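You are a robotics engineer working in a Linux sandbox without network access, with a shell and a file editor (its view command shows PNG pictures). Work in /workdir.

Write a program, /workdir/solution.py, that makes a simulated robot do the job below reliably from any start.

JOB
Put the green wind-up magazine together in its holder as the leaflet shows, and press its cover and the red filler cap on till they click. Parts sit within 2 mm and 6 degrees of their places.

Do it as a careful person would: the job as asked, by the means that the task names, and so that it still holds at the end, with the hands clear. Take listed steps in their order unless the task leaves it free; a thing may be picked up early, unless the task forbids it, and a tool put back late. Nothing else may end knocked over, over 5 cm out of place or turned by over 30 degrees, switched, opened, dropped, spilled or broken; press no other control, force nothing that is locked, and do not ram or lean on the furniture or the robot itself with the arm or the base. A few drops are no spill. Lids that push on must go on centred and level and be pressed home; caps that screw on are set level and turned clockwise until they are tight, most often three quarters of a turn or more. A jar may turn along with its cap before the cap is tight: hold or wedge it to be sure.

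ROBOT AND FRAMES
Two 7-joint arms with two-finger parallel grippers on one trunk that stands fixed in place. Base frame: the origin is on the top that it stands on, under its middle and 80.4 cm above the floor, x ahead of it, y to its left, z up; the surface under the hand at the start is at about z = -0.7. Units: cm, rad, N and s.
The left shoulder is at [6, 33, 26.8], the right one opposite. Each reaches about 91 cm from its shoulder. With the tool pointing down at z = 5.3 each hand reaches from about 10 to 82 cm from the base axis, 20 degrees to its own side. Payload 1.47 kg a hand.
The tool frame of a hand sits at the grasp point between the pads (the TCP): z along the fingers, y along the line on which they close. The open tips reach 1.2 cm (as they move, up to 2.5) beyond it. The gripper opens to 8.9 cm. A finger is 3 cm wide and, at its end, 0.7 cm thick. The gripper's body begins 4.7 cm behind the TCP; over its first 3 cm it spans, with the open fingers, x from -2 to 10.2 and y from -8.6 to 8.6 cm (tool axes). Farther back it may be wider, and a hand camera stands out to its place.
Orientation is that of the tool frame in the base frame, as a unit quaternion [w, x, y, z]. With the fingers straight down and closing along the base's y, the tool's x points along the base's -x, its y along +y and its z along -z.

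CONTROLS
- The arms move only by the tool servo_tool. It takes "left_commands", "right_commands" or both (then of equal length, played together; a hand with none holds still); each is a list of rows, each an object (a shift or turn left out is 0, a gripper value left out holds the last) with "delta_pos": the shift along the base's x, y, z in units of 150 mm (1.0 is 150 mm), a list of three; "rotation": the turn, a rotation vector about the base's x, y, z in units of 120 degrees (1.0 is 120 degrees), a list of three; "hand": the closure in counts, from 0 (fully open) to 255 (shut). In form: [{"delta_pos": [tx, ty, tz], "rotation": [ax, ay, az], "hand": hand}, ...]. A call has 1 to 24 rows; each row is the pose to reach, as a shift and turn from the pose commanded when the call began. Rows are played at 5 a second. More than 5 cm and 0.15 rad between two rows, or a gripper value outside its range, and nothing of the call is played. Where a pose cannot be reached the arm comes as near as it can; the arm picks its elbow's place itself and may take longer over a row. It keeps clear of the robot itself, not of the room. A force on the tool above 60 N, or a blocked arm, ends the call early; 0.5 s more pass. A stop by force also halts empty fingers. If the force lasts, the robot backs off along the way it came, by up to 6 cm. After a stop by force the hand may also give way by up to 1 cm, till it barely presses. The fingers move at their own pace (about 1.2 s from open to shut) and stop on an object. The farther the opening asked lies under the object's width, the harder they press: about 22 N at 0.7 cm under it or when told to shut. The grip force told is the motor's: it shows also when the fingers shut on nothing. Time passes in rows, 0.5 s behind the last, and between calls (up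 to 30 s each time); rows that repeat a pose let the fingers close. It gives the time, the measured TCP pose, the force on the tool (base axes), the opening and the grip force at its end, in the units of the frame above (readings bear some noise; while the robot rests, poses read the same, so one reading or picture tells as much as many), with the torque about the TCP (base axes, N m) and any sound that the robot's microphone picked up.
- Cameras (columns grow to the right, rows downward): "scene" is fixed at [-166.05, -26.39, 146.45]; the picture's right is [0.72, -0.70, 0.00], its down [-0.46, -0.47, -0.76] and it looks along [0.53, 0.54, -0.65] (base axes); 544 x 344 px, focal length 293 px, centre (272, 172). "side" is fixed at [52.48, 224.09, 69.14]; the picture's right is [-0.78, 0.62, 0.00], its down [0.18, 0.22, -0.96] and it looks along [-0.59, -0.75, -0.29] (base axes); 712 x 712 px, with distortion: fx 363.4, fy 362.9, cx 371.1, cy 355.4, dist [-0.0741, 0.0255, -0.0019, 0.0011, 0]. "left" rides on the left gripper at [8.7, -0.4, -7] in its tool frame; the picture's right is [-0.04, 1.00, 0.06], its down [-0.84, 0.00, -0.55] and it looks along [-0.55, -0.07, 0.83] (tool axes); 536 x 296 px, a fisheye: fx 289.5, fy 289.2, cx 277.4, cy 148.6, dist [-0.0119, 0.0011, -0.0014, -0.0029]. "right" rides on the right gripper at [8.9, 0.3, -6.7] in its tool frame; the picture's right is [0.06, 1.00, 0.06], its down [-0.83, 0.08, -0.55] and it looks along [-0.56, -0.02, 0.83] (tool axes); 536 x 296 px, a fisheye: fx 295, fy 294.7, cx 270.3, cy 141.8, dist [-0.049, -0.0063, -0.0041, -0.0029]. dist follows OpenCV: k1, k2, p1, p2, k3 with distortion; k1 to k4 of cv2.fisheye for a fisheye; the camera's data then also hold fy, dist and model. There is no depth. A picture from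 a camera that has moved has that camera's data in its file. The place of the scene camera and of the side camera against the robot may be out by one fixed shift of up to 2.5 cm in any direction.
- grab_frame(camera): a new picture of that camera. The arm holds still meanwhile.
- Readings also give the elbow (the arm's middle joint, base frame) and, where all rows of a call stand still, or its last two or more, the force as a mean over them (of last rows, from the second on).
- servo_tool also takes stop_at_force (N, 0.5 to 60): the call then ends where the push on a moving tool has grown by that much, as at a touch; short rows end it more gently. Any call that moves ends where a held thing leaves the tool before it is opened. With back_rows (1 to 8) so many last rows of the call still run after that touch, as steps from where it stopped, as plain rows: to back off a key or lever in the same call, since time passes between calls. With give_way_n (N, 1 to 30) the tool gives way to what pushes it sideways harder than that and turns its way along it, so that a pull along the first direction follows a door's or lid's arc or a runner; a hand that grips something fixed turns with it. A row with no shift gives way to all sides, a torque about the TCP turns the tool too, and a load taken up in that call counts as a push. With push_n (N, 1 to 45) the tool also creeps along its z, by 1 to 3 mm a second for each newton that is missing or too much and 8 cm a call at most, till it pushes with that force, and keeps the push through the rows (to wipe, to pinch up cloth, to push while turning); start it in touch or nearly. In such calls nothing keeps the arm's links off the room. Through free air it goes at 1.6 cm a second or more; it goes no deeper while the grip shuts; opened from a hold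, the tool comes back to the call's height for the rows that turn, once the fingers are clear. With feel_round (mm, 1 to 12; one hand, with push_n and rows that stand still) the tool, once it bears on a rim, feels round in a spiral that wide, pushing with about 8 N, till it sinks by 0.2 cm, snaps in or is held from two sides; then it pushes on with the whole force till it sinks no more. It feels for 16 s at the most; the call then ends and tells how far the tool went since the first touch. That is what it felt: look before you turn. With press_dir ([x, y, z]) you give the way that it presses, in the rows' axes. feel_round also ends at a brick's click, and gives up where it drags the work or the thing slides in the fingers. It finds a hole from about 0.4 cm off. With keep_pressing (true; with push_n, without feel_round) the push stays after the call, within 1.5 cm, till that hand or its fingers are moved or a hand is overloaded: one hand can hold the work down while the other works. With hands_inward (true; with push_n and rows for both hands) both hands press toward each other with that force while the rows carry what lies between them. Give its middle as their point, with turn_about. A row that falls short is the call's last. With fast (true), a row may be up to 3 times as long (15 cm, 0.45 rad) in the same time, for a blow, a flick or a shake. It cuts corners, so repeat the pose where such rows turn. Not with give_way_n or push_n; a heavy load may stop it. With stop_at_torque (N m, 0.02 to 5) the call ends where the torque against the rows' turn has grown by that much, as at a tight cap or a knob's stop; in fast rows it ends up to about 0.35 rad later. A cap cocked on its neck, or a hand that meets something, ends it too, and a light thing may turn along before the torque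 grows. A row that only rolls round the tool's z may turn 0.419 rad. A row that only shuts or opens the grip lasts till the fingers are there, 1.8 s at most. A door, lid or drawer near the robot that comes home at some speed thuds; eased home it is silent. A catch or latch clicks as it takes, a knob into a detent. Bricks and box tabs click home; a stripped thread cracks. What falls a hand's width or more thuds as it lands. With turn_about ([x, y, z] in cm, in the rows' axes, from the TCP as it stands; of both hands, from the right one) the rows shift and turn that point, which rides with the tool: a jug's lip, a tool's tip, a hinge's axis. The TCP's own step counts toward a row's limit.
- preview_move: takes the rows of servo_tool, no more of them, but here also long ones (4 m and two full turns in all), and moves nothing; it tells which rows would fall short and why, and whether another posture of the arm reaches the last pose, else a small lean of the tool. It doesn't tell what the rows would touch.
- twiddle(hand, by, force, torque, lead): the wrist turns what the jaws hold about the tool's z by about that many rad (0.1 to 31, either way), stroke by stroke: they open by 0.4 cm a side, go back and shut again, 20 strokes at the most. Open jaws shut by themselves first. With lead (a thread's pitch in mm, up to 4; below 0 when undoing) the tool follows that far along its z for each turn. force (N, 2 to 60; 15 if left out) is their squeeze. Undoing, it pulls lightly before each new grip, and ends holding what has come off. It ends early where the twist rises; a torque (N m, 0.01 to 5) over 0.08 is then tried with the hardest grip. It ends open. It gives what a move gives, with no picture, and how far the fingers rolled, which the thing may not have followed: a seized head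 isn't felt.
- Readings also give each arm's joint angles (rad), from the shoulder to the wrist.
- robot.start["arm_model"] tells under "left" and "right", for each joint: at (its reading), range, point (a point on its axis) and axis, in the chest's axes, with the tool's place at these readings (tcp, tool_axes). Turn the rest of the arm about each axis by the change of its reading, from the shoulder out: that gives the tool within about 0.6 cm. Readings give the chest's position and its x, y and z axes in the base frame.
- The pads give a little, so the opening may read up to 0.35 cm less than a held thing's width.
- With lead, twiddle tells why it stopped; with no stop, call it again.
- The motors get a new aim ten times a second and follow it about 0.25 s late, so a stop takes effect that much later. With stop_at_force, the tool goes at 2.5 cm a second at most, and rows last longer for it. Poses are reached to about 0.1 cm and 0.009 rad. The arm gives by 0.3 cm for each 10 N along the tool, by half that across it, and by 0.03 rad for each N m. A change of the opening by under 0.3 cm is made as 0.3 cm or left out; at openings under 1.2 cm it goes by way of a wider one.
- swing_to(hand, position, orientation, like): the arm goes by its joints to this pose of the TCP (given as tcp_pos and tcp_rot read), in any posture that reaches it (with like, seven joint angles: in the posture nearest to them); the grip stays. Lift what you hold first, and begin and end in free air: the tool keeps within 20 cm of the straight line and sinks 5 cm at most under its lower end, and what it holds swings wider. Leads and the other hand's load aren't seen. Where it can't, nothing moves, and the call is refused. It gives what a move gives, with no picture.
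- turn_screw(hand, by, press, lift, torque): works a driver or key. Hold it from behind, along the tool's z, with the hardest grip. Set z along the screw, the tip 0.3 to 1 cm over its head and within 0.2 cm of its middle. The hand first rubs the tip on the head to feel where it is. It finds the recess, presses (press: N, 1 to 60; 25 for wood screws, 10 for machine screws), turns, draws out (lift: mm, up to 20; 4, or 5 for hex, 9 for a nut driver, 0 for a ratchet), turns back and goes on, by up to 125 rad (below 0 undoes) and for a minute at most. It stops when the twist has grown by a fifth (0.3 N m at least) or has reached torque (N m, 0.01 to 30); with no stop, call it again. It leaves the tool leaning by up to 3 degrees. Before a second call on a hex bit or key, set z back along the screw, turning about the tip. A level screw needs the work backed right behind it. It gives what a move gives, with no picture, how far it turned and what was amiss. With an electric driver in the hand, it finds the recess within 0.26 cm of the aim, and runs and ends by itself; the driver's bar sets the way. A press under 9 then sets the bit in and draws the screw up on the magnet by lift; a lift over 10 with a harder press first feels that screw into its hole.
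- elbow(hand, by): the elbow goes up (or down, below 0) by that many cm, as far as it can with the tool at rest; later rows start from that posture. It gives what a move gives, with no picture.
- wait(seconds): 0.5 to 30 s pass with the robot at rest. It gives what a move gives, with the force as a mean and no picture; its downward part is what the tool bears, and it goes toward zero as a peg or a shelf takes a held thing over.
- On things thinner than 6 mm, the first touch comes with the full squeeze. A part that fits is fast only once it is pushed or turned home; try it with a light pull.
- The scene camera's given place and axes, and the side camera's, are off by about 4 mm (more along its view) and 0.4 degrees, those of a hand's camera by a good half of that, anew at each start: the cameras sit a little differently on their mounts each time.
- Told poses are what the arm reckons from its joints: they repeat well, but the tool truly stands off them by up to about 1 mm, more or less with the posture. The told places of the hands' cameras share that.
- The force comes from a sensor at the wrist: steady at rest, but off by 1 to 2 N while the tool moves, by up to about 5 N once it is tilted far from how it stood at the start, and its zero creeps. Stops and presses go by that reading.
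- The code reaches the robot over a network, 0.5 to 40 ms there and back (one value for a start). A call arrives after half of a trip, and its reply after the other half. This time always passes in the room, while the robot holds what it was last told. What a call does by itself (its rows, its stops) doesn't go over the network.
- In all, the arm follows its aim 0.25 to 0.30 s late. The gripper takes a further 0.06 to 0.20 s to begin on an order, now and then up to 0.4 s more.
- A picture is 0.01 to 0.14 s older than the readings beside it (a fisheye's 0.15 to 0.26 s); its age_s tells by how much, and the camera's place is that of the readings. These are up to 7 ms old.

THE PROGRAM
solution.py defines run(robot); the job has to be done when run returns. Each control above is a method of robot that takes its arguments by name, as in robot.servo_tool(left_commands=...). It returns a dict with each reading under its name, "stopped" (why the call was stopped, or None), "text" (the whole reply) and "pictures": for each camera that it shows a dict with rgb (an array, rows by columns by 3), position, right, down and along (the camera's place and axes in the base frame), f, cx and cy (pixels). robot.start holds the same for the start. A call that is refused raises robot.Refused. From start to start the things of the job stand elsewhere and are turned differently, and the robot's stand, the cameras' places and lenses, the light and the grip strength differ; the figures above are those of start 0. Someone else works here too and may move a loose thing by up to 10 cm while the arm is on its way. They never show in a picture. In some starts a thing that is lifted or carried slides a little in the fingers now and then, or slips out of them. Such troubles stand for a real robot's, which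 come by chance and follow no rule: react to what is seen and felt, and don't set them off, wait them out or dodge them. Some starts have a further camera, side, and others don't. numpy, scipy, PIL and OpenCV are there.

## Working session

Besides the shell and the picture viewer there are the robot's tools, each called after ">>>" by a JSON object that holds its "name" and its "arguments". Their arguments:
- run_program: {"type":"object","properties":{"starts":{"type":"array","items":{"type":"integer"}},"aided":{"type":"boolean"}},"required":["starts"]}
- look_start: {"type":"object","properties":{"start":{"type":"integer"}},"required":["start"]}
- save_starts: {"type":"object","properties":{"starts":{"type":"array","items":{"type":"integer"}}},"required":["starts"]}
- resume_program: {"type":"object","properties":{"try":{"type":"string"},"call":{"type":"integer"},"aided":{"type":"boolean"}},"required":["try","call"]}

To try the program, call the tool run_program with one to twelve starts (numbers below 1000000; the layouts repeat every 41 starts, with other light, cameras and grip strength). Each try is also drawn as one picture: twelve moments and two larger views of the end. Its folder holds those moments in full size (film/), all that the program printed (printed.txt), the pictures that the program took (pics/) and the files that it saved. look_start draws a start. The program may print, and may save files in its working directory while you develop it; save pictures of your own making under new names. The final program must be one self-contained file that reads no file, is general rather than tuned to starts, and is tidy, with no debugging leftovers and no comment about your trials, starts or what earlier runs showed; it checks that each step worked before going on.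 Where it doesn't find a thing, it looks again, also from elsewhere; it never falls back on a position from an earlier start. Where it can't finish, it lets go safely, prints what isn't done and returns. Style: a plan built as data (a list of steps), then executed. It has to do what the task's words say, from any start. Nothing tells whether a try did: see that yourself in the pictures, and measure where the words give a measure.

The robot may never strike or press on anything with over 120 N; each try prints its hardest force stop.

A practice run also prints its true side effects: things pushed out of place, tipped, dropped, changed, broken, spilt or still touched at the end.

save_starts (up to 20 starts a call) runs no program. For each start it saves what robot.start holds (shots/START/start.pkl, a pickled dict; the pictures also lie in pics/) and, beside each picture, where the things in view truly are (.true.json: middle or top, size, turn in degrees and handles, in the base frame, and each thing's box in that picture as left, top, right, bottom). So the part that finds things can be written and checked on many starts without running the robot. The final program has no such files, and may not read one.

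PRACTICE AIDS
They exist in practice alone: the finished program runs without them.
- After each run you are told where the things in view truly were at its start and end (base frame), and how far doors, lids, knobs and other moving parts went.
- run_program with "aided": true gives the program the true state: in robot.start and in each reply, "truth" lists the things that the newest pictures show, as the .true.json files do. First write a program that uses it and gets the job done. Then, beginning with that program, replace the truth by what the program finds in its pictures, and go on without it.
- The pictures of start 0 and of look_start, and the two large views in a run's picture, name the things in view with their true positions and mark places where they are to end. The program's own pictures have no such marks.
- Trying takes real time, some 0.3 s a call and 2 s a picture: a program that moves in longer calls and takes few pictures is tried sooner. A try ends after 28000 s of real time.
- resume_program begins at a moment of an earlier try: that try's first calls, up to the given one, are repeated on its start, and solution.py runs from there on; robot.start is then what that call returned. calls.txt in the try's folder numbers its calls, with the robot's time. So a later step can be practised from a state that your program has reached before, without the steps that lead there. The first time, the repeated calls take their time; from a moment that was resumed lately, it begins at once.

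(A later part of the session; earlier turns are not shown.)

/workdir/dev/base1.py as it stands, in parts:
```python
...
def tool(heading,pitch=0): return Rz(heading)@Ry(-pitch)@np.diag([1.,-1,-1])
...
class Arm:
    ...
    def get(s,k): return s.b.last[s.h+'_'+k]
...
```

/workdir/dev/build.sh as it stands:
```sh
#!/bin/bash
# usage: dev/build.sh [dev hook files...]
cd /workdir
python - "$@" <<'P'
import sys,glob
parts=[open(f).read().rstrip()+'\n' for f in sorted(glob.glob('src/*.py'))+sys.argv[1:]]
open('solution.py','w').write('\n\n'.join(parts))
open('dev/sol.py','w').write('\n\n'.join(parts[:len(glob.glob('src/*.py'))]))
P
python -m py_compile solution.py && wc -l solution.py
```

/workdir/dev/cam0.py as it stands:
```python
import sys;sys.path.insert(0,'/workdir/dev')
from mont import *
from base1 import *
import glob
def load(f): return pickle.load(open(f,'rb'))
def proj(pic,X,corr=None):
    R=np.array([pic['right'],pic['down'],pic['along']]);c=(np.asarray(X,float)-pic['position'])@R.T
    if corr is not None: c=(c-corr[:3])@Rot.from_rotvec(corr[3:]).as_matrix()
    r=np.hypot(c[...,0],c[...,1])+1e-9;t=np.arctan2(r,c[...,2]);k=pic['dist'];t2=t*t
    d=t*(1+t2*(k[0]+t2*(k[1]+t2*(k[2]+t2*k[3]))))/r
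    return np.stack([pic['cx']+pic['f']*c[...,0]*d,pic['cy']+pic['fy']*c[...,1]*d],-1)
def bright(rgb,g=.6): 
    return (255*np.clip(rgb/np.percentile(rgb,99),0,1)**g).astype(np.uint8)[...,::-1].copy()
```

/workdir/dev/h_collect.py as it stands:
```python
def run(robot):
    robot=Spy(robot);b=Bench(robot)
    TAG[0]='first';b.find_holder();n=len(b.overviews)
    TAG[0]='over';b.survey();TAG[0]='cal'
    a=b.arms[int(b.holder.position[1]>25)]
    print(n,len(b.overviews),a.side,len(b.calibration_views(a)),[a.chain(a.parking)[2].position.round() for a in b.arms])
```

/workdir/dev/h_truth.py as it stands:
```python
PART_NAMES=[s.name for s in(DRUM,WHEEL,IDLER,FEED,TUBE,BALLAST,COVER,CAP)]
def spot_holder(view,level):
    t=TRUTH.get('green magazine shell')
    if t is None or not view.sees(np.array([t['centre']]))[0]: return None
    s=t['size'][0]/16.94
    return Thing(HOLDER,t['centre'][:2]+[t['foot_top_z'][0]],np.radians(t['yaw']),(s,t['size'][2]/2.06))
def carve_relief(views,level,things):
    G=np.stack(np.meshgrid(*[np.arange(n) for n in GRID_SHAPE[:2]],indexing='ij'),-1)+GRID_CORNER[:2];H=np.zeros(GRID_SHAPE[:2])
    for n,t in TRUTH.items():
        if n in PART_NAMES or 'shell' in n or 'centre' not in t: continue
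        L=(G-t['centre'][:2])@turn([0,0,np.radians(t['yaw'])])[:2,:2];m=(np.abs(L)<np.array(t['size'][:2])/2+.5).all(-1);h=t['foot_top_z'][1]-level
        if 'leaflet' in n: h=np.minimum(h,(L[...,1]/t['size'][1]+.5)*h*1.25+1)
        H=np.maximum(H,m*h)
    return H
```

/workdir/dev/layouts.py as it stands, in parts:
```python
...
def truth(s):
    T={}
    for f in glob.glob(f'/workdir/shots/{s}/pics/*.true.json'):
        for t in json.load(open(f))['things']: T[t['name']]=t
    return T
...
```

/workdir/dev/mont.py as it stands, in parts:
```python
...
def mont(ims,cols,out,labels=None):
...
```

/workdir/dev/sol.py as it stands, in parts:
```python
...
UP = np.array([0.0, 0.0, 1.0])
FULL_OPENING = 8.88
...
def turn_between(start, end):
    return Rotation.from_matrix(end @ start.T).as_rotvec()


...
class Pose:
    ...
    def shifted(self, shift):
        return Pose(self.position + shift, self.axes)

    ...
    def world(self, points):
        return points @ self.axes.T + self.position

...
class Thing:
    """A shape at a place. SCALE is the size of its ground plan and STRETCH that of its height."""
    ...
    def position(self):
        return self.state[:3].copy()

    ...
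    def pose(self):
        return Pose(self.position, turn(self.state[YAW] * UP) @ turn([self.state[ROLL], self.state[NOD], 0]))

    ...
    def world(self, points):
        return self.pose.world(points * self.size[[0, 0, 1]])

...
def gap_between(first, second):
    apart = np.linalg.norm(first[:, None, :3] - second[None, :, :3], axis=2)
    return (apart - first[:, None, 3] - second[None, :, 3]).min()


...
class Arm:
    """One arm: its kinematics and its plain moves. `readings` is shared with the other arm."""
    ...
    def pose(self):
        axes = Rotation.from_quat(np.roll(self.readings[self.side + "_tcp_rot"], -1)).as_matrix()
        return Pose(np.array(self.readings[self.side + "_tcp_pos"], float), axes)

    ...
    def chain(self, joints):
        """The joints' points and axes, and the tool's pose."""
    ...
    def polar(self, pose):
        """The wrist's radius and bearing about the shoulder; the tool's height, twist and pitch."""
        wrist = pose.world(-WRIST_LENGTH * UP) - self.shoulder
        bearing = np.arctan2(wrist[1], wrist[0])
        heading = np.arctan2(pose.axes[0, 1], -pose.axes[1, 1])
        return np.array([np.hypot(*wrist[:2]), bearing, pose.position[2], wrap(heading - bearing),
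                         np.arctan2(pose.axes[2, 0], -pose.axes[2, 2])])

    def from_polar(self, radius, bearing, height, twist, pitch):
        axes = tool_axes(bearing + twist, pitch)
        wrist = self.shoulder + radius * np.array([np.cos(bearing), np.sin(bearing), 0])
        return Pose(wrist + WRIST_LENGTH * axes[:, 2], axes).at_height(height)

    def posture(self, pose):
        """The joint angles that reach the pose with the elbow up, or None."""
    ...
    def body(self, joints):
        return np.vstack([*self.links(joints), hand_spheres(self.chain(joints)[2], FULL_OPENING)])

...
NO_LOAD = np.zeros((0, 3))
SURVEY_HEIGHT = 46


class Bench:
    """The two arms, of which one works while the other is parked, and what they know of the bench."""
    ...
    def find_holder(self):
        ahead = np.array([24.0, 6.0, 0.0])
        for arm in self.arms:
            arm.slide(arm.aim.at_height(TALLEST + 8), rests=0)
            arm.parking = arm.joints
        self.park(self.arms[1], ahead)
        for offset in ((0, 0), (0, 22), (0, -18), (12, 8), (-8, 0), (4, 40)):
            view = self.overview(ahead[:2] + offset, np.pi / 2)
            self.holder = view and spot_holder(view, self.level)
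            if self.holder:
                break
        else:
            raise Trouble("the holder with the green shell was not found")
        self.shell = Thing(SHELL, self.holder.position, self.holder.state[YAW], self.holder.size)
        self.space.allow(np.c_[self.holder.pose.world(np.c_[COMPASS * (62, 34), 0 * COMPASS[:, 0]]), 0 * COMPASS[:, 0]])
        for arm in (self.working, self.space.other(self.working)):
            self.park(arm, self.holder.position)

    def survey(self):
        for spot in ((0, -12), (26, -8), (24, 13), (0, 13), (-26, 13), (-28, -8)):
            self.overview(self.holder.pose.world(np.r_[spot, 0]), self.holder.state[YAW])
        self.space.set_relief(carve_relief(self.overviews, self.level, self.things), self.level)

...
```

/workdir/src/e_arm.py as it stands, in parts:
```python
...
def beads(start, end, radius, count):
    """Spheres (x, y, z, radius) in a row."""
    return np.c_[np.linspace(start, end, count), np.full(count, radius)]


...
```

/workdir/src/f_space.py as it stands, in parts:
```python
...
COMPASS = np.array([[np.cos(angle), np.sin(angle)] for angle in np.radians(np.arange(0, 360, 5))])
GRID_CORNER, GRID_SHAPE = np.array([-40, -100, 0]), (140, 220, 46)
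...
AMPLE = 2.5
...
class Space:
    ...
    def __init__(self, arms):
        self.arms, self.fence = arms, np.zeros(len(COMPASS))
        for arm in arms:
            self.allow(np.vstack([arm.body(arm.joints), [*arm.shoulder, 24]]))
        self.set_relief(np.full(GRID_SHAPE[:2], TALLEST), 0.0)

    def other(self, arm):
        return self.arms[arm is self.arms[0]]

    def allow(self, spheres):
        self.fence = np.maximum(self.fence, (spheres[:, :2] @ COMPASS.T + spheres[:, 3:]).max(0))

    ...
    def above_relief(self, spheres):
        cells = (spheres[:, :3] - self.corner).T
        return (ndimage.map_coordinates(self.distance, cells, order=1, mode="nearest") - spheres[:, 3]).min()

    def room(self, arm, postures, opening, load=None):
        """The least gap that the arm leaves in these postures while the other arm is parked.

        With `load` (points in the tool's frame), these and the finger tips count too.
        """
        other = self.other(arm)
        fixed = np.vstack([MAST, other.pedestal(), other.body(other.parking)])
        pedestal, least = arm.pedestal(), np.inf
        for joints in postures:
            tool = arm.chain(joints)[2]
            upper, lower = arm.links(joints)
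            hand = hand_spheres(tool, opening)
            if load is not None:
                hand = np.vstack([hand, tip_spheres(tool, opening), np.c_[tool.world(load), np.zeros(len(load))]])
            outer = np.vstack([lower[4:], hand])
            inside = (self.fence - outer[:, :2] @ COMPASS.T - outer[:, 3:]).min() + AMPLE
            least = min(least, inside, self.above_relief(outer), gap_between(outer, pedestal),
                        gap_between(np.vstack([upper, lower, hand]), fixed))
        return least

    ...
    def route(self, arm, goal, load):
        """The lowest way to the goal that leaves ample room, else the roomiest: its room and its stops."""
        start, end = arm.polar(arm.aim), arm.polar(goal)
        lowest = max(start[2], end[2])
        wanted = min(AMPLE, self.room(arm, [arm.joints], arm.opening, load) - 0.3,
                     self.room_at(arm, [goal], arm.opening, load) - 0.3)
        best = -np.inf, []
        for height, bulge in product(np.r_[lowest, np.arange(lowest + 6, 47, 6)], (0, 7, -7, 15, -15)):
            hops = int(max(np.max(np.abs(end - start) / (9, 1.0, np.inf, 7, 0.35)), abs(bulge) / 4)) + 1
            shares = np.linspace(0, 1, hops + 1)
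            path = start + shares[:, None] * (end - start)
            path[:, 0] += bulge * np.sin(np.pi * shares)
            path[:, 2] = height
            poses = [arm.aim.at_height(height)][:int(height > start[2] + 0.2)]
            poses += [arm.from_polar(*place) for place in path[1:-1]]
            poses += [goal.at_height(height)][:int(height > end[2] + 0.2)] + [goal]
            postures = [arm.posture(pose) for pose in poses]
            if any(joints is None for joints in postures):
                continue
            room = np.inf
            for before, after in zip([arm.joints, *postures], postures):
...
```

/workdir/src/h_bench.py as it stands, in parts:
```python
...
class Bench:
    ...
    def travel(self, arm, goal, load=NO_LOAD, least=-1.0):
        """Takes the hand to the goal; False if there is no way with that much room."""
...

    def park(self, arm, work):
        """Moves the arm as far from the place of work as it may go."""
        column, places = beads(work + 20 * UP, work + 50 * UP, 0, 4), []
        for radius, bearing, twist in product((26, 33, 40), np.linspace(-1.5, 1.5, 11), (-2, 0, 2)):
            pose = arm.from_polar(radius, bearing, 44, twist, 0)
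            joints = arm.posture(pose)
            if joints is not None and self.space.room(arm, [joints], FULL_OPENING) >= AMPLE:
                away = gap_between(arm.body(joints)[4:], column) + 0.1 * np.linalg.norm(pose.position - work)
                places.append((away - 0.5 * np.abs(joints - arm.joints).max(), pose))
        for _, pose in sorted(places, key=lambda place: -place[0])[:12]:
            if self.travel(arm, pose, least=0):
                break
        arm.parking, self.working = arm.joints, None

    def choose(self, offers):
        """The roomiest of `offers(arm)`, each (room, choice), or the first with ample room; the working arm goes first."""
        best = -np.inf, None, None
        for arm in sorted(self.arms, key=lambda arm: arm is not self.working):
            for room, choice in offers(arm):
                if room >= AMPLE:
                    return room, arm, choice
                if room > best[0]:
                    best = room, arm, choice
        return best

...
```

>>> {"name": "run_program", "arguments": {"starts": [27,35,0], "aided": true}}

```text
start 27: the program ran to its end; ended at 99 s after 75 calls; force stops 0; side effects: none; picture: runs/009_start27/film.png
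truly, at the start (base frame, cm): winding wheel middle [33.6, -12.7, 0.1], turned 139.0 degrees; spring drum middle [1.5, 10.6, 0.1], turned -173.0 degrees; idler gear middle [17.0, 24.3, 0.1], turned -5.0 degrees; feed gear middle [-2.7, -8.6, 0.1], turned 69.0 degrees; orange feed tube middle [25.4, -0.2, 0.1], turned 136.0 degrees; ballast weight middle [35.8, -23.1, 0.1], turned 60.0 degrees; green magazine cover middle [5.8, -17.2, 0.0], turned 140.0 degrees; red filler cap middle [16.4, 13.5, 0.0], turned -15.0 degrees; magazine leaflet middle [40.7, 15.9, 12.3], turned -53.0 degrees; brass thumb nut middle [41.7, -38.1, 4.2], turned -51.0 degrees; black crank middle [46.6, -43.7, 4.8], turned -51.0 degrees; grey loader cover middle [45.9, -42.8, 3.0], turned -51.0 degrees; blue loader body middle [46.3, -43.2, 2.6], turned -51.0 degrees; brass thumb nut middle [49.6, -47.9, 4.2], turned -51.0 degrees; yellow pellet bottle middle [23.9, -37.9, 5.7], turned -38.0 degrees; loader leaflet middle [70.9, -22.9, 12.3], turned -51.0 degrees
truly, at the end (base frame, cm): winding wheel middle [33.6, -12.7, 0.1], turned 139.0 degrees; idler gear middle [17.0, 24.3, 0.1], turned -5.0 degrees; feed gear middle [-2.7, -8.6, 0.1], turned 69.0 degrees; orange feed tube middle [25.4, -0.2, 0.1], turned 136.0 degrees; ballast weight middle [35.8, -23.1, 0.1], turned 60.0 degrees; green magazine cover middle [5.8, -17.2, 0.0], turned 140.0 degrees; red filler cap middle [16.4, 13.5, 0.0], turned -15.0 degrees; green magazine shell middle [15.4, -4.4, 1.1], turned -51.0 degrees; magazine leaflet middle [40.7, 15.9, 12.3], turned -53.0 degrees; yellow pellet bottle middle [23.9, -37.9, 5.7], turned -38.0 degrees; wooden roof middle [-14.3, 20.9, 1.2], turned 44.0 degrees; brass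 thumb nut middle [41.7, -38.1, 4.2], turned -51.0 degrees
1 7 right 6 [array([ 31., -41.,  44.]), array([31., 25., 44.])]

start 35: the program crashed; ended at 21 s after 14 calls; force stops 0; side effects: none; picture: runs/009_start35/film.png
truly, at the start (base frame, cm): winding wheel middle [19.9, 41.3, 0.0], turned 87.0 degrees; spring drum middle [11.1, 47.4, 0.0], turned 84.0 degrees; idler gear middle [25.7, 26.4, 0.0], turned -74.0 degrees; feed gear middle [35.2, 66.4, 0.0], turned 110.0 degrees; orange feed tube middle [20.8, 50.2, 0.0], turned -168.0 degrees; ballast weight middle [34.4, 50.4, 0.0], turned 56.0 degrees; green magazine cover middle [47.8, 33.7, -0.1], turned 75.0 degrees; red filler cap middle [21.3, 26.9, -0.1], turned 81.0 degrees; pen pot middle [44.3, 9.9, 4.2], turned -104.0 degrees; brass thumb nut middle [30.6, -9.0, 4.9], turned -91.0 degrees; wooden roof middle [17.8, 77.7, 1.2], turned 11.0 degrees; black crank middle [30.8, -17.3, 5.6], turned -91.0 degrees; black clamp nut middle [-2.6, 90.3, 0.1], turned -105.0 degrees; grey loader cover middle [30.9, -16.1, 3.5], turned -91.0 degrees; black clamp nut middle [4.1, 96.5, 0.1], turned -122.0 degrees; blue loader body middle [30.8, -16.7, 3.0], turned -91.0 degrees
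truly, at the end (base frame, cm): winding wheel middle [19.9, 41.3, 0.0], turned 87.0 degrees; spring drum middle [11.1, 47.4, 0.0], turned 84.0 degrees; idler gear middle [25.7, 26.4, 0.0], turned -74.0 degrees; feed gear middle [35.2, 66.4, 0.0], turned 110.0 degrees; orange feed tube middle [20.8, 50.2, 0.0], turned -168.0 degrees; ballast weight middle [34.4, 50.4, 0.0], turned 56.0 degrees; green magazine cover middle [47.8, 33.7, -0.1], turned 75.0 degrees; red filler cap middle [21.3, 26.9, -0.1], turned 81.0 degrees; brass thumb nut middle [30.3, -23.2, 4.9], turned -91.0 degrees; black crank middle [30.8, -17.3, 5.6], turned -91.0 degrees; grey loader cover middle [30.9, -16.1, 3.5], turned -91.0 degrees; brass thumb nut middle [30.6, -9.0, 4.9], turned -91.0 degrees; blue loader body middle [30.8, -16.7, 3.0], turned -91.0 degrees
Traceback (most recent call last):
  File "solution.py", line 793, in run
    TAG[0]='over';b.survey();TAG[0]='cal'
                  ~~~~~~~~^^
  File "solution.py", line 729, in survey
    self.overview(self.holder.pose.world(np.r_[spot, 0]), self.holder.state[YAW])
    ~~~~~~~~~~~~~^^^^^^^^^^^^^^^^^^^^^^^^^^^^^^^^^^^^^^^^^^^^^^^^^^^^^^^^^^^^^^^^
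  File "solution.py", line 704, in overview
    view = self.view(np.r_[spot[:2], self.level], SURVEY_HEIGHT, headings, (0, 0.25), least=1.0)
  File "solution.py", line 699, in view
    return arm.look() if room >= least and self.travel(arm, pose) else None
                                           ~~~~~~~~~~~^^^^^^^^^^^
  File "solution.py", line 663, in travel
    raise Trouble(f"the {arm.side} arm was stopped on its way")
<run_path>.Trouble: the right arm was stopped on its way

start 0: the program ran to its end; ended at 81 s after 68 calls; force stops 0; side effects: none; picture: runs/009_start0/film.png
truly, at the start (base frame, cm): winding wheel middle [22.8, 42.6, 0.3], turned 41.0 degrees; spring drum middle [42.0, -11.4, 0.3], turned 115.0 degrees; idler gear middle [15.8, 14.8, 0.3], turned -50.0 degrees; feed gear middle [18.0, 22.6, 0.3], turned -149.0 degrees; orange feed tube middle [33.7, -20.6, 0.3], turned -168.0 degrees; ballast weight middle [28.0, 26.7, 0.3], turned -146.0 degrees; green magazine cover middle [43.5, 10.9, 0.1], turned -63.0 degrees; red filler cap middle [29.6, -5.3, 0.1], turned -64.0 degrees; magazine leaflet middle [65.5, 4.7, 13.7], turned -92.0 degrees; green magazine shell middle [28.9, 9.5, 1.3], turned -94.0 degrees; wooden roof middle [20.1, 55.5, 1.3], turned -14.0 degrees
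truly, at the end (base frame, cm): winding wheel middle [22.8, 42.6, 0.3], turned 41.0 degrees; spring drum middle [42.0, -11.4, 0.3], turned 115.0 degrees; idler gear middle [15.8, 14.8, 0.3], turned -50.0 degrees; feed gear middle [18.0, 22.6, 0.3], turned -149.0 degrees; orange feed tube middle [33.7, -20.6, 0.3], turned -168.0 degrees; ballast weight middle [28.0, 26.7, 0.3], turned -146.0 degrees; green magazine cover middle [43.5, 10.9, 0.1], turned -63.0 degrees; red filler cap middle [29.6, -5.3, 0.1], turned -64.0 degrees; green magazine shell middle [28.9, 9.5, 1.3], turned -94.0 degrees; magazine leaflet middle [65.5, 4.7, 13.7], turned -92.0 degrees; wooden roof middle [20.1, 55.5, 1.3], turned -14.0 degrees
1 6 right 5 [array([ 31., -41.,  44.]), array([28., 48., 44.])]
```

```bash
cd /workdir && cat runs/009_start35/log.txt | cut -c1-330; echo; cut -c1-200 runs/009_start27/log.txt | grep -v swing; echo;  cut -c1-200 runs/009_start0/log.txt | grep -v swing
```

```text
  #1 t1.4 servo r [38.99, 3.57, 37.99] F [0.0, 0.2, 0.0] w 8.88 0.0  
  #2 t2.6 servo l [6.85, 73.0, 37.97] F [0.1, -0.1, -0.1] w 8.88 0.1  
 route left [ 8.334 65.917 44.   ] room 2.4 2 0.0s
  #3 t3.8 swing l [6.78, 73.05, 43.98] F [0.1, 0.0, 0.1] w 8.88 0.1  
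  #4 t5.0 swing l [8.37, 65.86, 43.95] F [-0.1, 0.2, -0.1] w 8.88 0.1  
 route right [19.694  4.141 35.   ] room 3.3 3 0.0s
  #5 t8.0 swing r [22.05, 13.66, 38.01] F [0.2, 0.2, 0.0] w 8.88 0.0  
  #6 t10.9 swing r [19.68, 4.17, 38.0] F [0.5, 0.5, 0.5] w 8.88 0.1  
  #7 t11.8 swing r [19.74, 4.14, 35.03] F [0.5, 0.1, 0.7] w 8.88 0.1  
  #9 pic 001_first
 route right [ 30.839 -25.316  44.   ] room 4.7 3 0.0s
  #10 t14.2 swing r [19.7, 4.11, 43.97] F [0.5, 0.2, 0.3] w 8.88 0.0  
  #11 t15.6 swing r [29.39, -12.78, 43.97] F [0.3, -0.1, 0.2] w 8.88 0.1  
  #12 t17.0 swing r [30.84, -25.32, 43.96] F [0.2, -0.1, 0.1] w 8.88 0.1  
 route left [ 7.839 58.935 44.   ] room 8.7 1 0.0s
  #13 t18.3 swing l [7.83, 58.92, 44.03] F [-0.3, 0.1, 0.1] w 8.88 0.0  
 route right [23.851 33.879 35.   ] room -inf 0 0.0s
 route right [27.785 12.127 35.   ] room 2.5 5 0.1s
  #14 t20.7 swing r [30.25, -24.72, 43.9] F [0.0, 0.1, 0.2] w 8.88 0.0  {'stopped': 'stopped (right hand): the arm was blocked (forearm on something outside); the commanded pose is now the measured one', 'the right forearm leant on something, up to 91 N': '', 'hardest press of base, trunk or arm so far': '83 N', 'stops so far': 

  #1 t1.8 servo r [43.37, -33.04, 37.97] F [0.0, -0.2, -0.3] w 8.88 0.1  
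  #2 t3.3 servo l [45.3, 9.22, 38.01] F [0.0, 0.1, -0.3] w 8.88 0.0  
 route left [30.839 25.306 44.   ] room 2.4 5 0.1s
 route right [28.019  7.072 35.05 ] room 3.0 5 0.1s
  #14 pic 001_first
 route right [ 30.839 -40.694  44.   ] room 3.8 5 0.0s
 route left [30.839 25.306 44.   ] room 3.6 1 0.0s
 route right [  3.626 -15.314  35.05 ] room 3.3 4 0.0s
  #26 pic 002_over
 route right [ 27.994 -26.278  35.05 ] room 3.3 3 0.0s
  #31 pic 003_over
 route right [ 38.158 -18.232  35.05 ] room 2.6 4 0.0s
  #37 pic 004_over
 route right [23.055  0.419 35.05 ] room 3.1 2 0.0s
  #41 pic 005_over
 route right [10.49  20.053 35.05 ] room 3.3 2 0.0s
  #45 pic 006_over
 route right [-4.798 14.338 35.05 ] room 2.7 2 0.0s
  #49 pic 007_over
 route right [15.627 -5.48   9.499] room 4.9 4 0.0s
  #55 pic 008_cal
 route right [16.449 -4.743  9.499] room 6.4 1 0.0s
  #58 pic 009_cal
 route right [16.221 -3.663  9.499] room 2.9 1 0.0s
  #61 pic 010_cal
 route right [15.556 -3.307  9.499] room 2.7 2 0.0s
  #65 pic 011_cal
 route right [19.841 -4.057  8.45 ] room 3.6 3 0.0s
  #70 pic 012_cal
 route right [14.376 -4.811  9.499] room 2.6 3 0.0s
  #75 pic 013_cal

  #1 t1.6 servo r [46.23, -0.61, 37.94] F [0.4, 0.0, 0.0] w 8.88 0.1  
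  #2 t3.0 servo l [49.38, 42.05, 38.04] F [0.4, 0.3, 0.1] w 8.88 0.1  
 route left [37.546 42.742 44.   ] room 2.5 3 0.0s
 route right [27.78   6.757 34.833] room 3.1 3 0.0s
  #10 pic 001_first
 route right [ 30.859 -40.694  44.   ] room 2.7 5 0.1s
 route left [27.479 47.671 44.   ] room 9.5 1 0.0s
 route right [20.753 10.828 34.833] room 3.1 4 0.1s
  #22 pic 002_over
 route right [ 15.282 -16.37   34.833] room 3.1 6 0.1s
  #30 pic 003_over
 route right [ 36.37  -15.84   34.833] room 2.7 1 0.0s
  #33 pic 004_over
 route right [38.044  8.102 34.833] room 3.1 3 0.0s
  #38 pic 005_over
 route right [40.424 32.469 34.833] room 3.1 3 0.0s
  #43 pic 006_over
 route right [ 30.879 -40.724  43.975] room -inf 0 0.0s
 route right [29.436 13.663  8.439] room -inf 0 0.0s
 route right [29.645  8.62   9.385] room 8.6 3 0.0s
  #48 pic 007_cal
 route right [24.708  9.305  8.439] room 7.2 3 0.0s
  #53 pic 008_cal
 route right [29.289 10.585  9.385] room 6.8 3 0.0s
  #58 pic 009_cal
 route right [32.237  6.955  8.439] room 7.2 3 0.0s
  #63 pic 010_cal
 route right [27.764  9.695  9.385] room 8.0 3 0.0s
  #68 pic 011_cal
```

View /workdir/runs/009_start35/film.png

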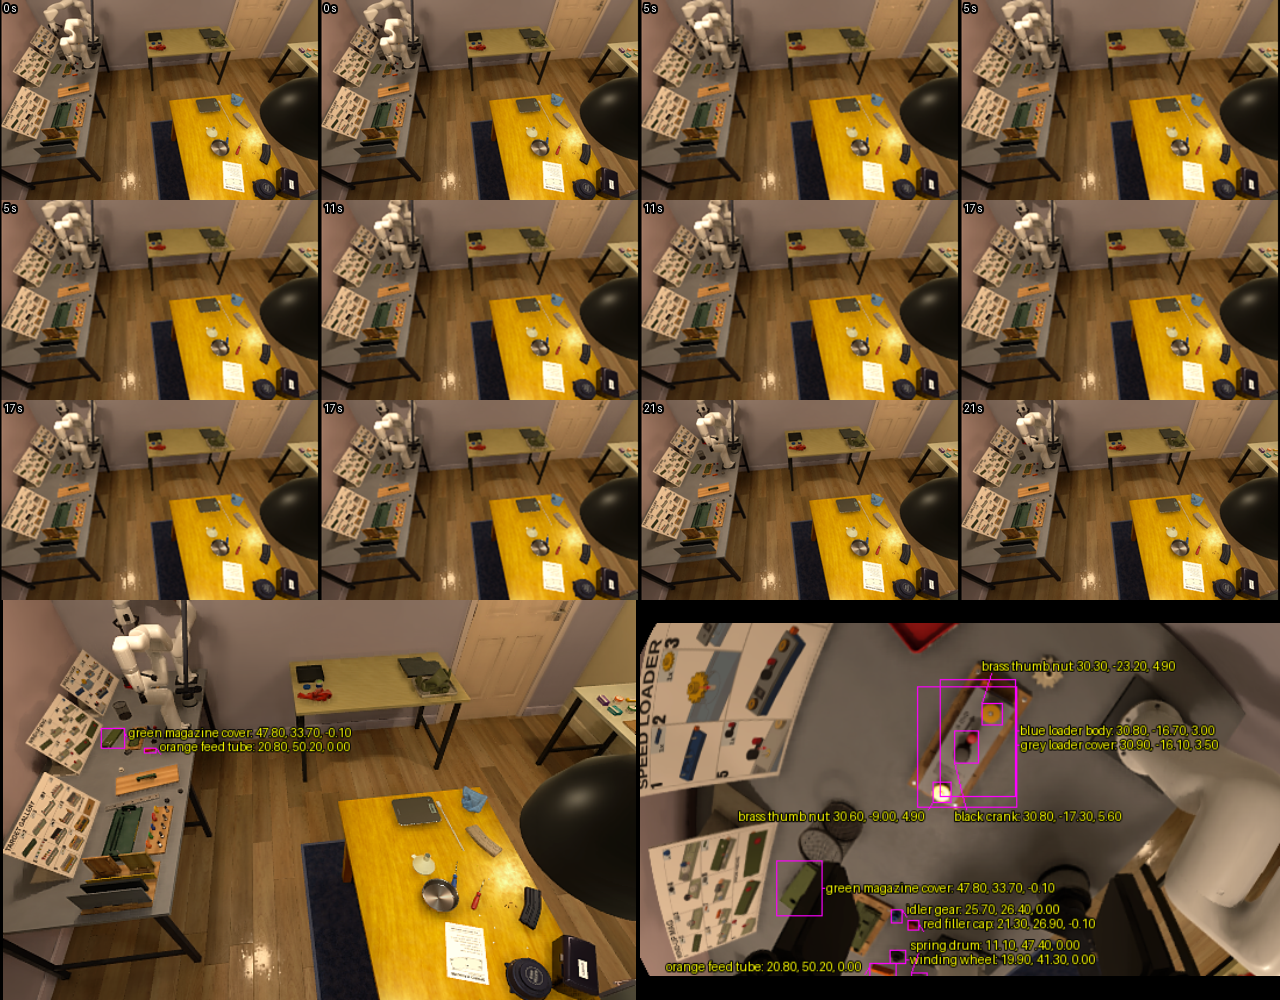

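```bash
cd /workdir && tail -1 runs/009_start35/log.txt; python - <<'E'
import sys;sys.path.insert(0,'dev')
from t8 import *
import sol
st=load('shots/35/start.pkl');print(st['pictures'].keys())
class R: start=st
a=sol.Arm(R,'right',dict(st));print(a.joints,st['right_elbow'])
for p in([26,.3,44,0,0],[26,.3,44,2,0],[26,.6,44,0,0],[26,1,44,0,0],[33,1,44,0,0]):
    q=a.posture(a.from_polar(*p));S=a.body(q);print(p,q,a.chain(q)[0][3],(S[:,1]-S[:,3]).min())
f=sorted(glob.glob('runs/009_start35/film/*'))
ims=[cv2.resize(bright(cv2.imread(x)[:170,30:230,::-1]),None,fx=3,fy=3,interpolation=cv2.INTER_CUBIC) for x in(f[0],f[8],f[-1])]
if 'side' in st['pictures']: ims.append(cv2.resize(bright(st['pictures']['side']['rgb']),(510,510)))
mont(ims,3,'dev/a.png')
E
```

```text
  #14 t20.7 swing r [30.25, -24.72, 43.9] F [0.0, 0.1, 0.2] w 8.88 0.0  {'stopped': 'stopped (right hand): the arm was blocked (forearm on something outside); the commanded pose is now the measured one', 'the right forearm leant on something, up to 91 N': '', 'hardest press of base, trunk or arm so far': '83 N', 'stops so far': 1, 'stopped (right hand)': 'the arm was blocked (forearm on something outside); the commanded pose is now the measured one'}
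dict_keys(['scene', 'right', 'left', 'side'])
[ 0.773  0.047  0.065  1.676 -0.003  1.417 -2.302] [10.51, -28.1, 55.8]
[26, 0.3, 44, 0, 0] [ 0.3   -0.638 -0.     1.984  0.     1.796 -0.   ] [ -6.657 -36.917  53.47 ] -45.156989400659214
[26, 0.3, 44, 2, 0] [ 0.3   -0.639 -0.     1.984  0.     1.796 -2.   ] [ -6.66  -36.92   53.468] -45.16073170754653
[26, 0.6, 44, 0, 0] [ 0.6   -0.638 -0.     1.984  0.     1.796 -0.   ] [ -4.934 -40.483  53.47 ] -49.858373236455705
[26, 1, 44, 0, 0] [ 1.    -0.638 -0.     1.984  0.     1.796 -0.   ] [ -1.157 -44.15   53.47 ] -54.695144510318116
[33, 1, 44, 0, 0] [ 1.    -0.422 -0.     1.837  0.     1.727 -0.   ] [  2.098 -39.083  55.691] -50.11012340692338
```

View /workdir/dev/a.png

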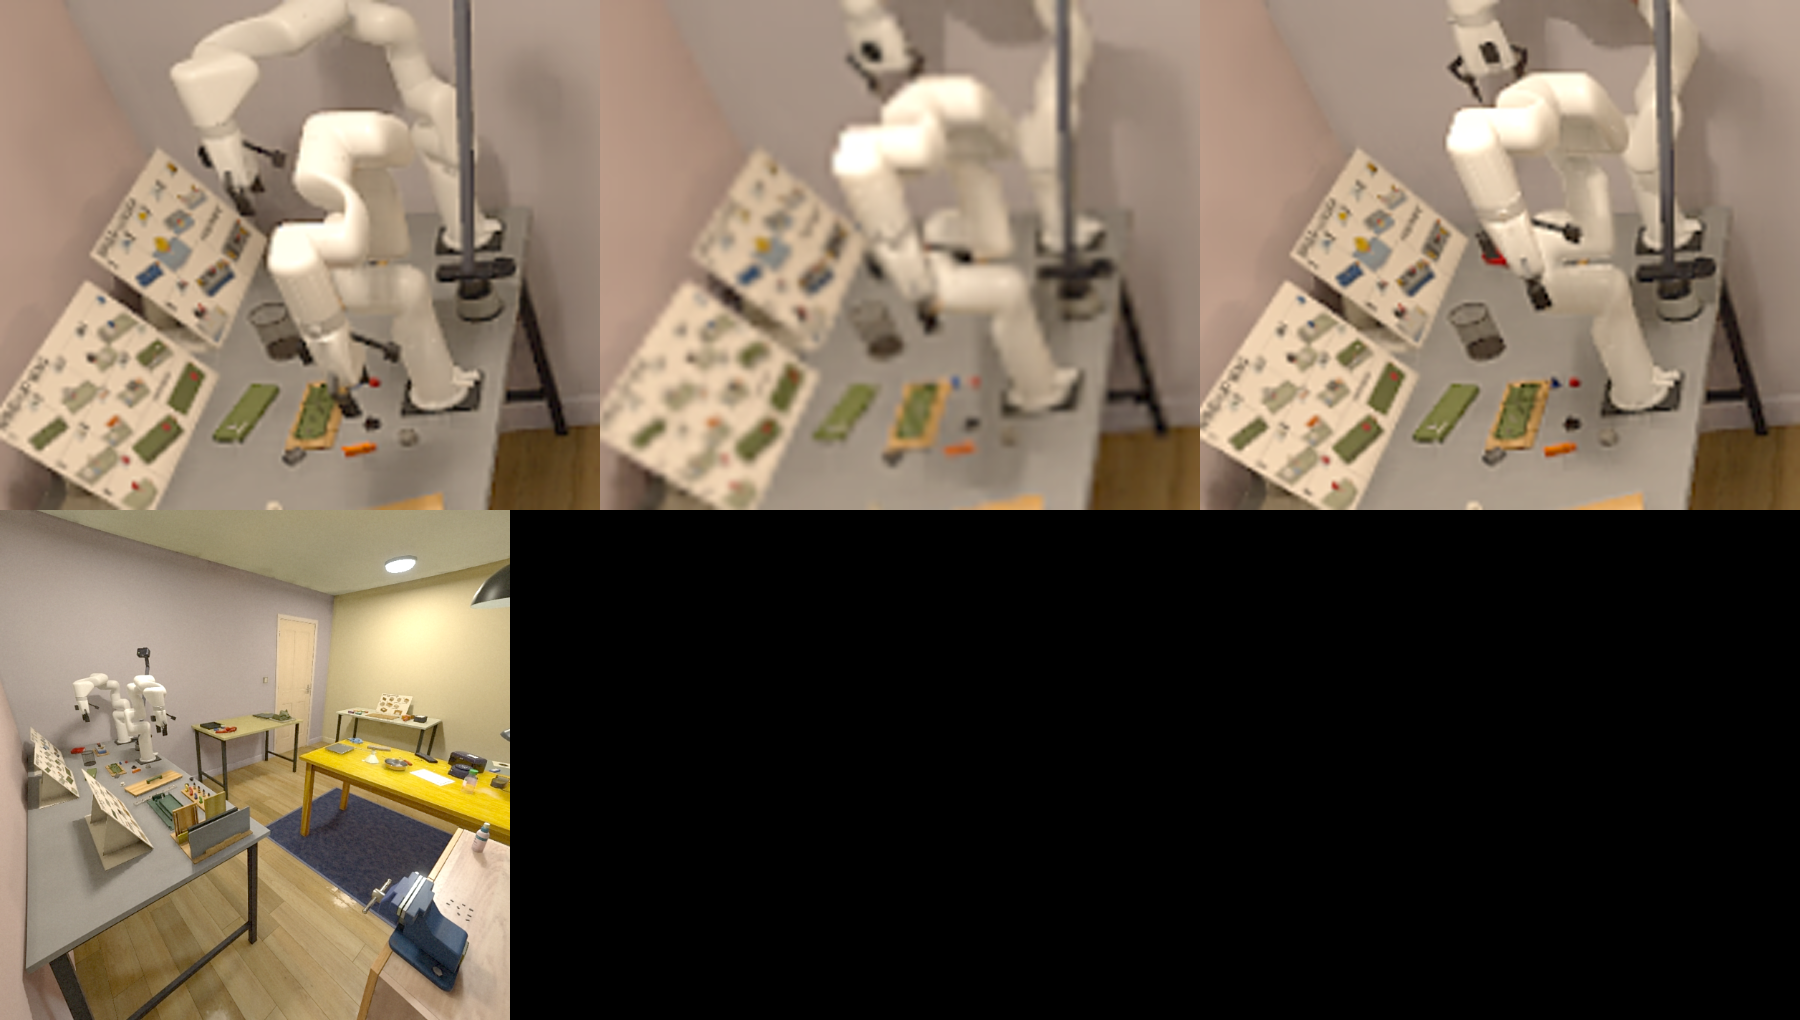

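```bash
cd /workdir
python - <<'E'
f=open('src/f_space.py').read()
f=f.replace("[*arm.shoulder, 24]]","MAST, [*arm.shoulder, 13]]")
f=f.replace('''            outer = np.vstack([lower[4:], hand])
            inside = (self.fence - outer[:, :2] @ COMPASS.T - outer[:, 3:]).min() + AMPLE
            least = min(least, inside, self.above_relief(outer), gap_between(outer, pedestal),
                        gap_between(np.vstack([upper, lower, hand]), fixed))
''','''            outer, whole = np.vstack([lower[4:], hand]), np.vstack([upper, lower, hand])
            inside = (self.fence - whole[:, :2] @ COMPASS.T - whole[:, 3:]).min()
            least = min(least, AMPLE + 2 * inside, self.above_relief(outer), gap_between(outer, pedestal),
                        gap_between(whole, fixed))
''')
f=f.replace('''        lowest = max(start[2], end[2])
''','')
f=f.replace("product(np.r_[lowest, np.arange(lowest + 6, 47, 6)], (0, 7, -7, 15, -15))","product(np.arange(min(start[2], end[2]), 47, 5), (0, 7, -7, 15, -15))")
f=f.replace("path[:, 2] = height","path[:, 2] = path[:, 2].clip(height)")
open('src/f_space.py','w').write(f)
h=open('src/h_bench.py').read()
h=h.replace('''        self.space.allow(np.c_[self.holder.pose.world(np.c_[COMPASS * (62, 34), 0 * COMPASS[:, 0]]), 0 * COMPASS[:, 0]])
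''','''        zone = WORK_ZONE * np.sign(self.holder.pose.axes[0, 1])
        self.space.allow(np.c_[self.holder.pose.world(zone), np.zeros(len(zone))])
''')
h=h.replace('''SURVEY_HEIGHT = 46
''','''SURVEY_HEIGHT = 46
# Corners of the zone round the holder that the arms may use: along the bench, and toward the wall behind it.
WORK_ZONE = np.array([(side * x, y, 0) for side in (-1, 1) for x, y in ((64, -58), (66, 0), (55, 26), (20, 33))])
''')
open('src/h_bench.py','w').write(h)
E
dev/build.sh dev/h_log.py dev/h_truth.py dev/h_collect.py
cat > dev/fake.py <<'E'
"""kinematics-only dry run of the survey over all layouts"""
import sys,os;sys.path.insert(0,'/workdir/dev')
from cam0 import load,q2R,time
from layouts import truth
import sol,numpy as np
class Fake:
    def __init__(s,k): s.start=load(f'/workdir/shots/{k}/start.pkl');s.n=0
    def o(s,**k): s.n+=1;return dict(text='',stopped=None,**k)
    def wait(s,**k): return s.o()
    def grab_frame(s,camera): return dict(pictures=s.start['pictures'])
    def swing_to(s,hand,position,orientation,like): return s.o(**{hand+'_tcp_pos':position,hand+'_tcp_rot':orientation,hand+'_joint angles':like})
    def servo_tool(s,**k):
        h='left' if 'left_commands' in k else 'right';a=s.b.arms[h=='left'];g=a.aim.shifted(np.array(k[h+'_commands'][-1]['delta_pos'])*15);q=a.joints
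        for i in range(40):
            P,A,t=a.chain(q);m=np.r_[(g.position-t.position)/30,sol.turn_between(t.axes,g.axes)];q=q+.3*np.linalg.pinv(np.c_[np.cross(A,t.position-P)/30,A].T)@m
        return s.o(**{h+'_tcp_pos':g.position,h+'_joint angles':q})
if __name__=='__main__':
  SH={7:(33,37,-88),27:(15.4,-4.4,-51),29:(22,-8,-46),31:(28,40,-90),35:(31,37,-91)}
  for k in range(41):
    T=truth(k);t=T.get('green magazine shell');x,y,yaw=SH[k] if t is None else t['centre'][:2]+[t['yaw']]
    sol.spot_holder=lambda v,l:sol.Thing(sol.HOLDER,[x,y,.3],np.radians(yaw))
    sol.carve_relief=lambda *a:np.zeros(sol.GRID_SHAPE[:2])
    r=Fake(k);t0=time.time();b=r.b=sol.Bench(r)
    try: b.find_holder()
    except sol.Trouble: print(k,'FAIL',[a.pose.position.round() for a in b.arms]);continue
    v=b.overviews[0];b.survey()
    print(k,(x,y),'first',v.tool.position.round(),len(b.overviews),[a.polar(a.chain(a.parking)[2])[:2].round(1) for a in b.arms],r.n,'%.0fs'%(time.time()-t0))
E
python dev/fake.py
```

```text
797 solution.py
0 (28.9, 9.5) first [28.  7. 35.] 7 [array([33. , -0.3]), array([26. ,  0.6])] 36 1s
1 (26.5, 11.8) first [28.  6. 35.] 7 [array([26. , -0.3]), array([26. ,  0.6])] 36 2s
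2 (31.1, 18.3) first [27.  1. 35.] 7 [array([33., -0.]), array([26. ,  0.9])] 39 1s
3 (27.7, 12.1) first [28.  8. 36.] 7 [array([26. , -0.3]), array([26. ,  0.6])] 41 1s
4 (27.7, -7.0) first [28.  7. 35.] 7 [array([26. , -0.6]), array([40. , -0.6])] 28 1s
5 (28.1, 9.3) first [28.  5. 36.] 7 [array([33. , -0.3]), array([26. ,  0.6])] 33 1s
6 (30.2, 7.4) first [28.  5. 35.] 7 [array([33. , -0.3]), array([26. ,  0.6])] 36 2s
7 (33, 37) first [29.  5. 35.] 7 [array([40. ,  0.6]), array([26. ,  1.5])] 32 1s
8 (30.2, 6.3) first [29.  8. 35.] 7 [array([33. , -0.3]), array([26. ,  0.6])] 34 1s
9 (29.9, 2.4) first [28.  8. 35.] 7 [array([26. , -0.6]), array([26. ,  0.6])] 34 1s
10 (26.9, 12.9) first [28.  8. 35.] 7 [array([26. , -0.3]), array([26. ,  0.6])] 39 2s
11 (31.5, 33.9) first [29.  6. 35.] 7 [array([40. ,  0.6]), array([26. ,  1.5])] 30 2s
12 (33.7, 33.8) first [28.  6. 35.] 7 [array([40. ,  0.3]), array([26. ,  1.5])] 32 1s
13 (28.8, 10.9) first [29.  5. 35.] 7 [array([26. , -0.3]), array([26. ,  0.6])] 39 1s
14 (27.3, 7.7) first [28.  8. 35.] 7 [array([33. , -0.3]), array([26. ,  0.6])] 34 1s
15 (20.5, 8.5) first [28.  6. 35.] 7 [array([26. , -0.3]), array([26. ,  0.3])] 37 1s
16 (25.9, 6.7) first [28.  5. 35.] 7 [array([33. , -0.3]), array([33. ,  0.3])] 38 1s
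17 (25.1, 3.0) first [28.  7. 35.] 7 [array([33. , -0.3]), array([33. ,  0.3])] 36 1s
18 (27.1, 7.3) first [28.  9. 35.] 7 [array([33. , -0.3]), array([26. ,  0.6])] 40 1s
19 (27.9, 7.0) first [28.  4. 35.] 7 [array([33. , -0.3]), array([26. ,  0.6])] 33 1s
20 (32.4, 33.6) first [28.  7. 35.] 7 [array([40. ,  0.6]), array([26. ,  1.5])] 32 1s
21 (30.0, 2.0) first [26.  3. 35.] 7 [array([26. , -0.6]), array([26. ,  0.6])] 39 1s
22 (27.0, 3.0) first [28.  7. 35.] 7 [array([33. , -0.3]), array([33. ,  0.3])] 33 1s
23 (26.3, 8.2) first [28.  4. 35.] 7 [array([33. , -0.3]), array([26. ,  0.6])] 35 1s
24 (20.4, 7.9) first [29.  7. 35.] 7 [array([26. , -0.3]), array([26. ,  0.3])] 38 1s
25 (30.0, 9.7) first [28.  5. 35.] 7 [array([33. , -0.3]), array([26. ,  0.6])] 36 1s
26 (33.5, 14.2) first [28.  8. 35.] 7 [array([26. , -0.3]), array([26. ,  0.9])] 35 2s
27 (15.4, -4.4) first [21.  5. 35.] 7 [array([26. , -0.3]), array([40. , -0.6])] 32 2s
28 (23.6, 9.7) first [27.  6. 35.] 7 [array([26. , -0.3]), array([26. ,  0.6])] 39 2s
29 (22, -8) first [29.  6. 35.] 7 [array([26. , -0.3]), array([33. , -0.6])] 30 2s
30 (19.4, 5.0) first [27. 10. 35.] 7 [array([26. , -0.3]), array([26. ,  0.3])] 39 2s
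31 (28, 40) first [29.  9. 35.] 7 [array([40. ,  0.6]), array([26. , -0.9])] 30 1s
32 (28.6, 3.4) first [28.  5. 35.] 7 [array([33. , -0.3]), array([26. ,  0.6])] 37 1s
33 (22.6, 10.0) first [29.  7. 35.] 7 [array([26. , -0.3]), array([33. ,  0.3])] 38 1s
34 (22.5, 12.8) first [30.  6. 35.] 7 [array([26. , -0.3]), array([26. ,  0.6])] 37 2s
35 (31, 37) first [25. 11. 35.] 7 [array([40. ,  0.6]), array([26. ,  1.5])] 31 1s
36 (31.4, 3.6) first [29.  5. 35.] 7 [array([26. , -0.6]), array([26. ,  0.6])] 40 1s
37 (21.5, 8.1) first [27.  3. 35.] 7 [array([26. , -0.3]), array([26. ,  0.3])] 34 1s
38 (27.2, 1.9) first [29.  8. 35.] 7 [array([33. , -0.3]), array([33. ,  0.3])] 38 1s
39 (23.4, 8.6) first [28.  8. 34.] 7 [array([26. , -0.3]), array([26. ,  0.6])] 36 3s
40 (28.5, -0.6) first [27.  4. 35.] 7 [array([33. , -0.3]), array([33. ,  0.3])] 37 1s
```

```bash
cd /workdir && python - <<'E'
h=open('src/h_bench.py').read()
i=h.index('    def park');j=h.index('    def choose')
h=h[:i]+'''    def park(self, arm, work):
        """Moves the arm well away from the place of work and from the other arm's way there."""
        needed = np.vstack([beads(work + 40 * UP, self.space.other(arm).shoulder + 25 * UP, 0, 6),
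                            beads(work + 30 * UP, work + 55 * UP, 0, 3)])
        places = []
        for place in product((26, 33, 40), np.linspace(-1.5, 1.5, 11), (44, 56), (-2, 0, 2)):
            pose = arm.from_polar(*place, 0)
            joints = arm.posture(pose)
            if joints is not None and self.space.room(arm, [joints], FULL_OPENING) >= AMPLE:
                away = gap_between(arm.body(joints)[4:], needed) + 0.3 * np.linalg.norm(pose.position - work)
                places.append((away - 0.5 * np.abs(joints - arm.joints).max(), pose))
        for _, pose in sorted(places, key=lambda place: -place[0])[:12]:
            if self.travel(arm, pose, least=0):
                break
        arm.parking, self.working = arm.joints, None

'''+h[j:]
open('src/h_bench.py','w').write(h)
f=open('src/f_space.py').read()
f=f.replace("np.arange(min(start[2], end[2]), 47, 5)","np.arange(min(start[2], end[2]), 60, 5)")
open('src/f_space.py','w').write(f)
E
dev/build.sh dev/h_log.py dev/h_truth.py dev/h_collect.py; python dev/fake.py | awk 'NR==1||NR==5||NR==8||NR==28||NR==30||NR==32||NR==36||/FAIL/'
```

```text
799 solution.py
0 (28.9, 9.5) first [28.  7. 35.] 7 [array([26. , -0.3]), array([40. ,  0.9])] 35 2s
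4 (27.7, -7.0) first [28.  7. 35.] 7 [array([40. , -1.2]), array([26. , -0.3])] 32 2s
7 (33, 37) first [29.  5. 35.] 7 [array([33. ,  0.6]), array([40. ,  1.5])] 34 2s
27 FAIL [array([ 43., -33.,  38.]), array([ 9., -7., 56.])]
29 (22, -8) first [29.  6. 35.] 7 [array([40. , -1.2]), array([26. , -0.6])] 31 2s
31 (28, 40) first [29.  9. 35.] 6 [array([33. ,  0.6]), array([33. ,  1.5])] 30 2s
35 (31, 37) first [19.  6. 35.] 7 [array([33. ,  0.6]), array([40. ,  1.5])] 34 2s
```

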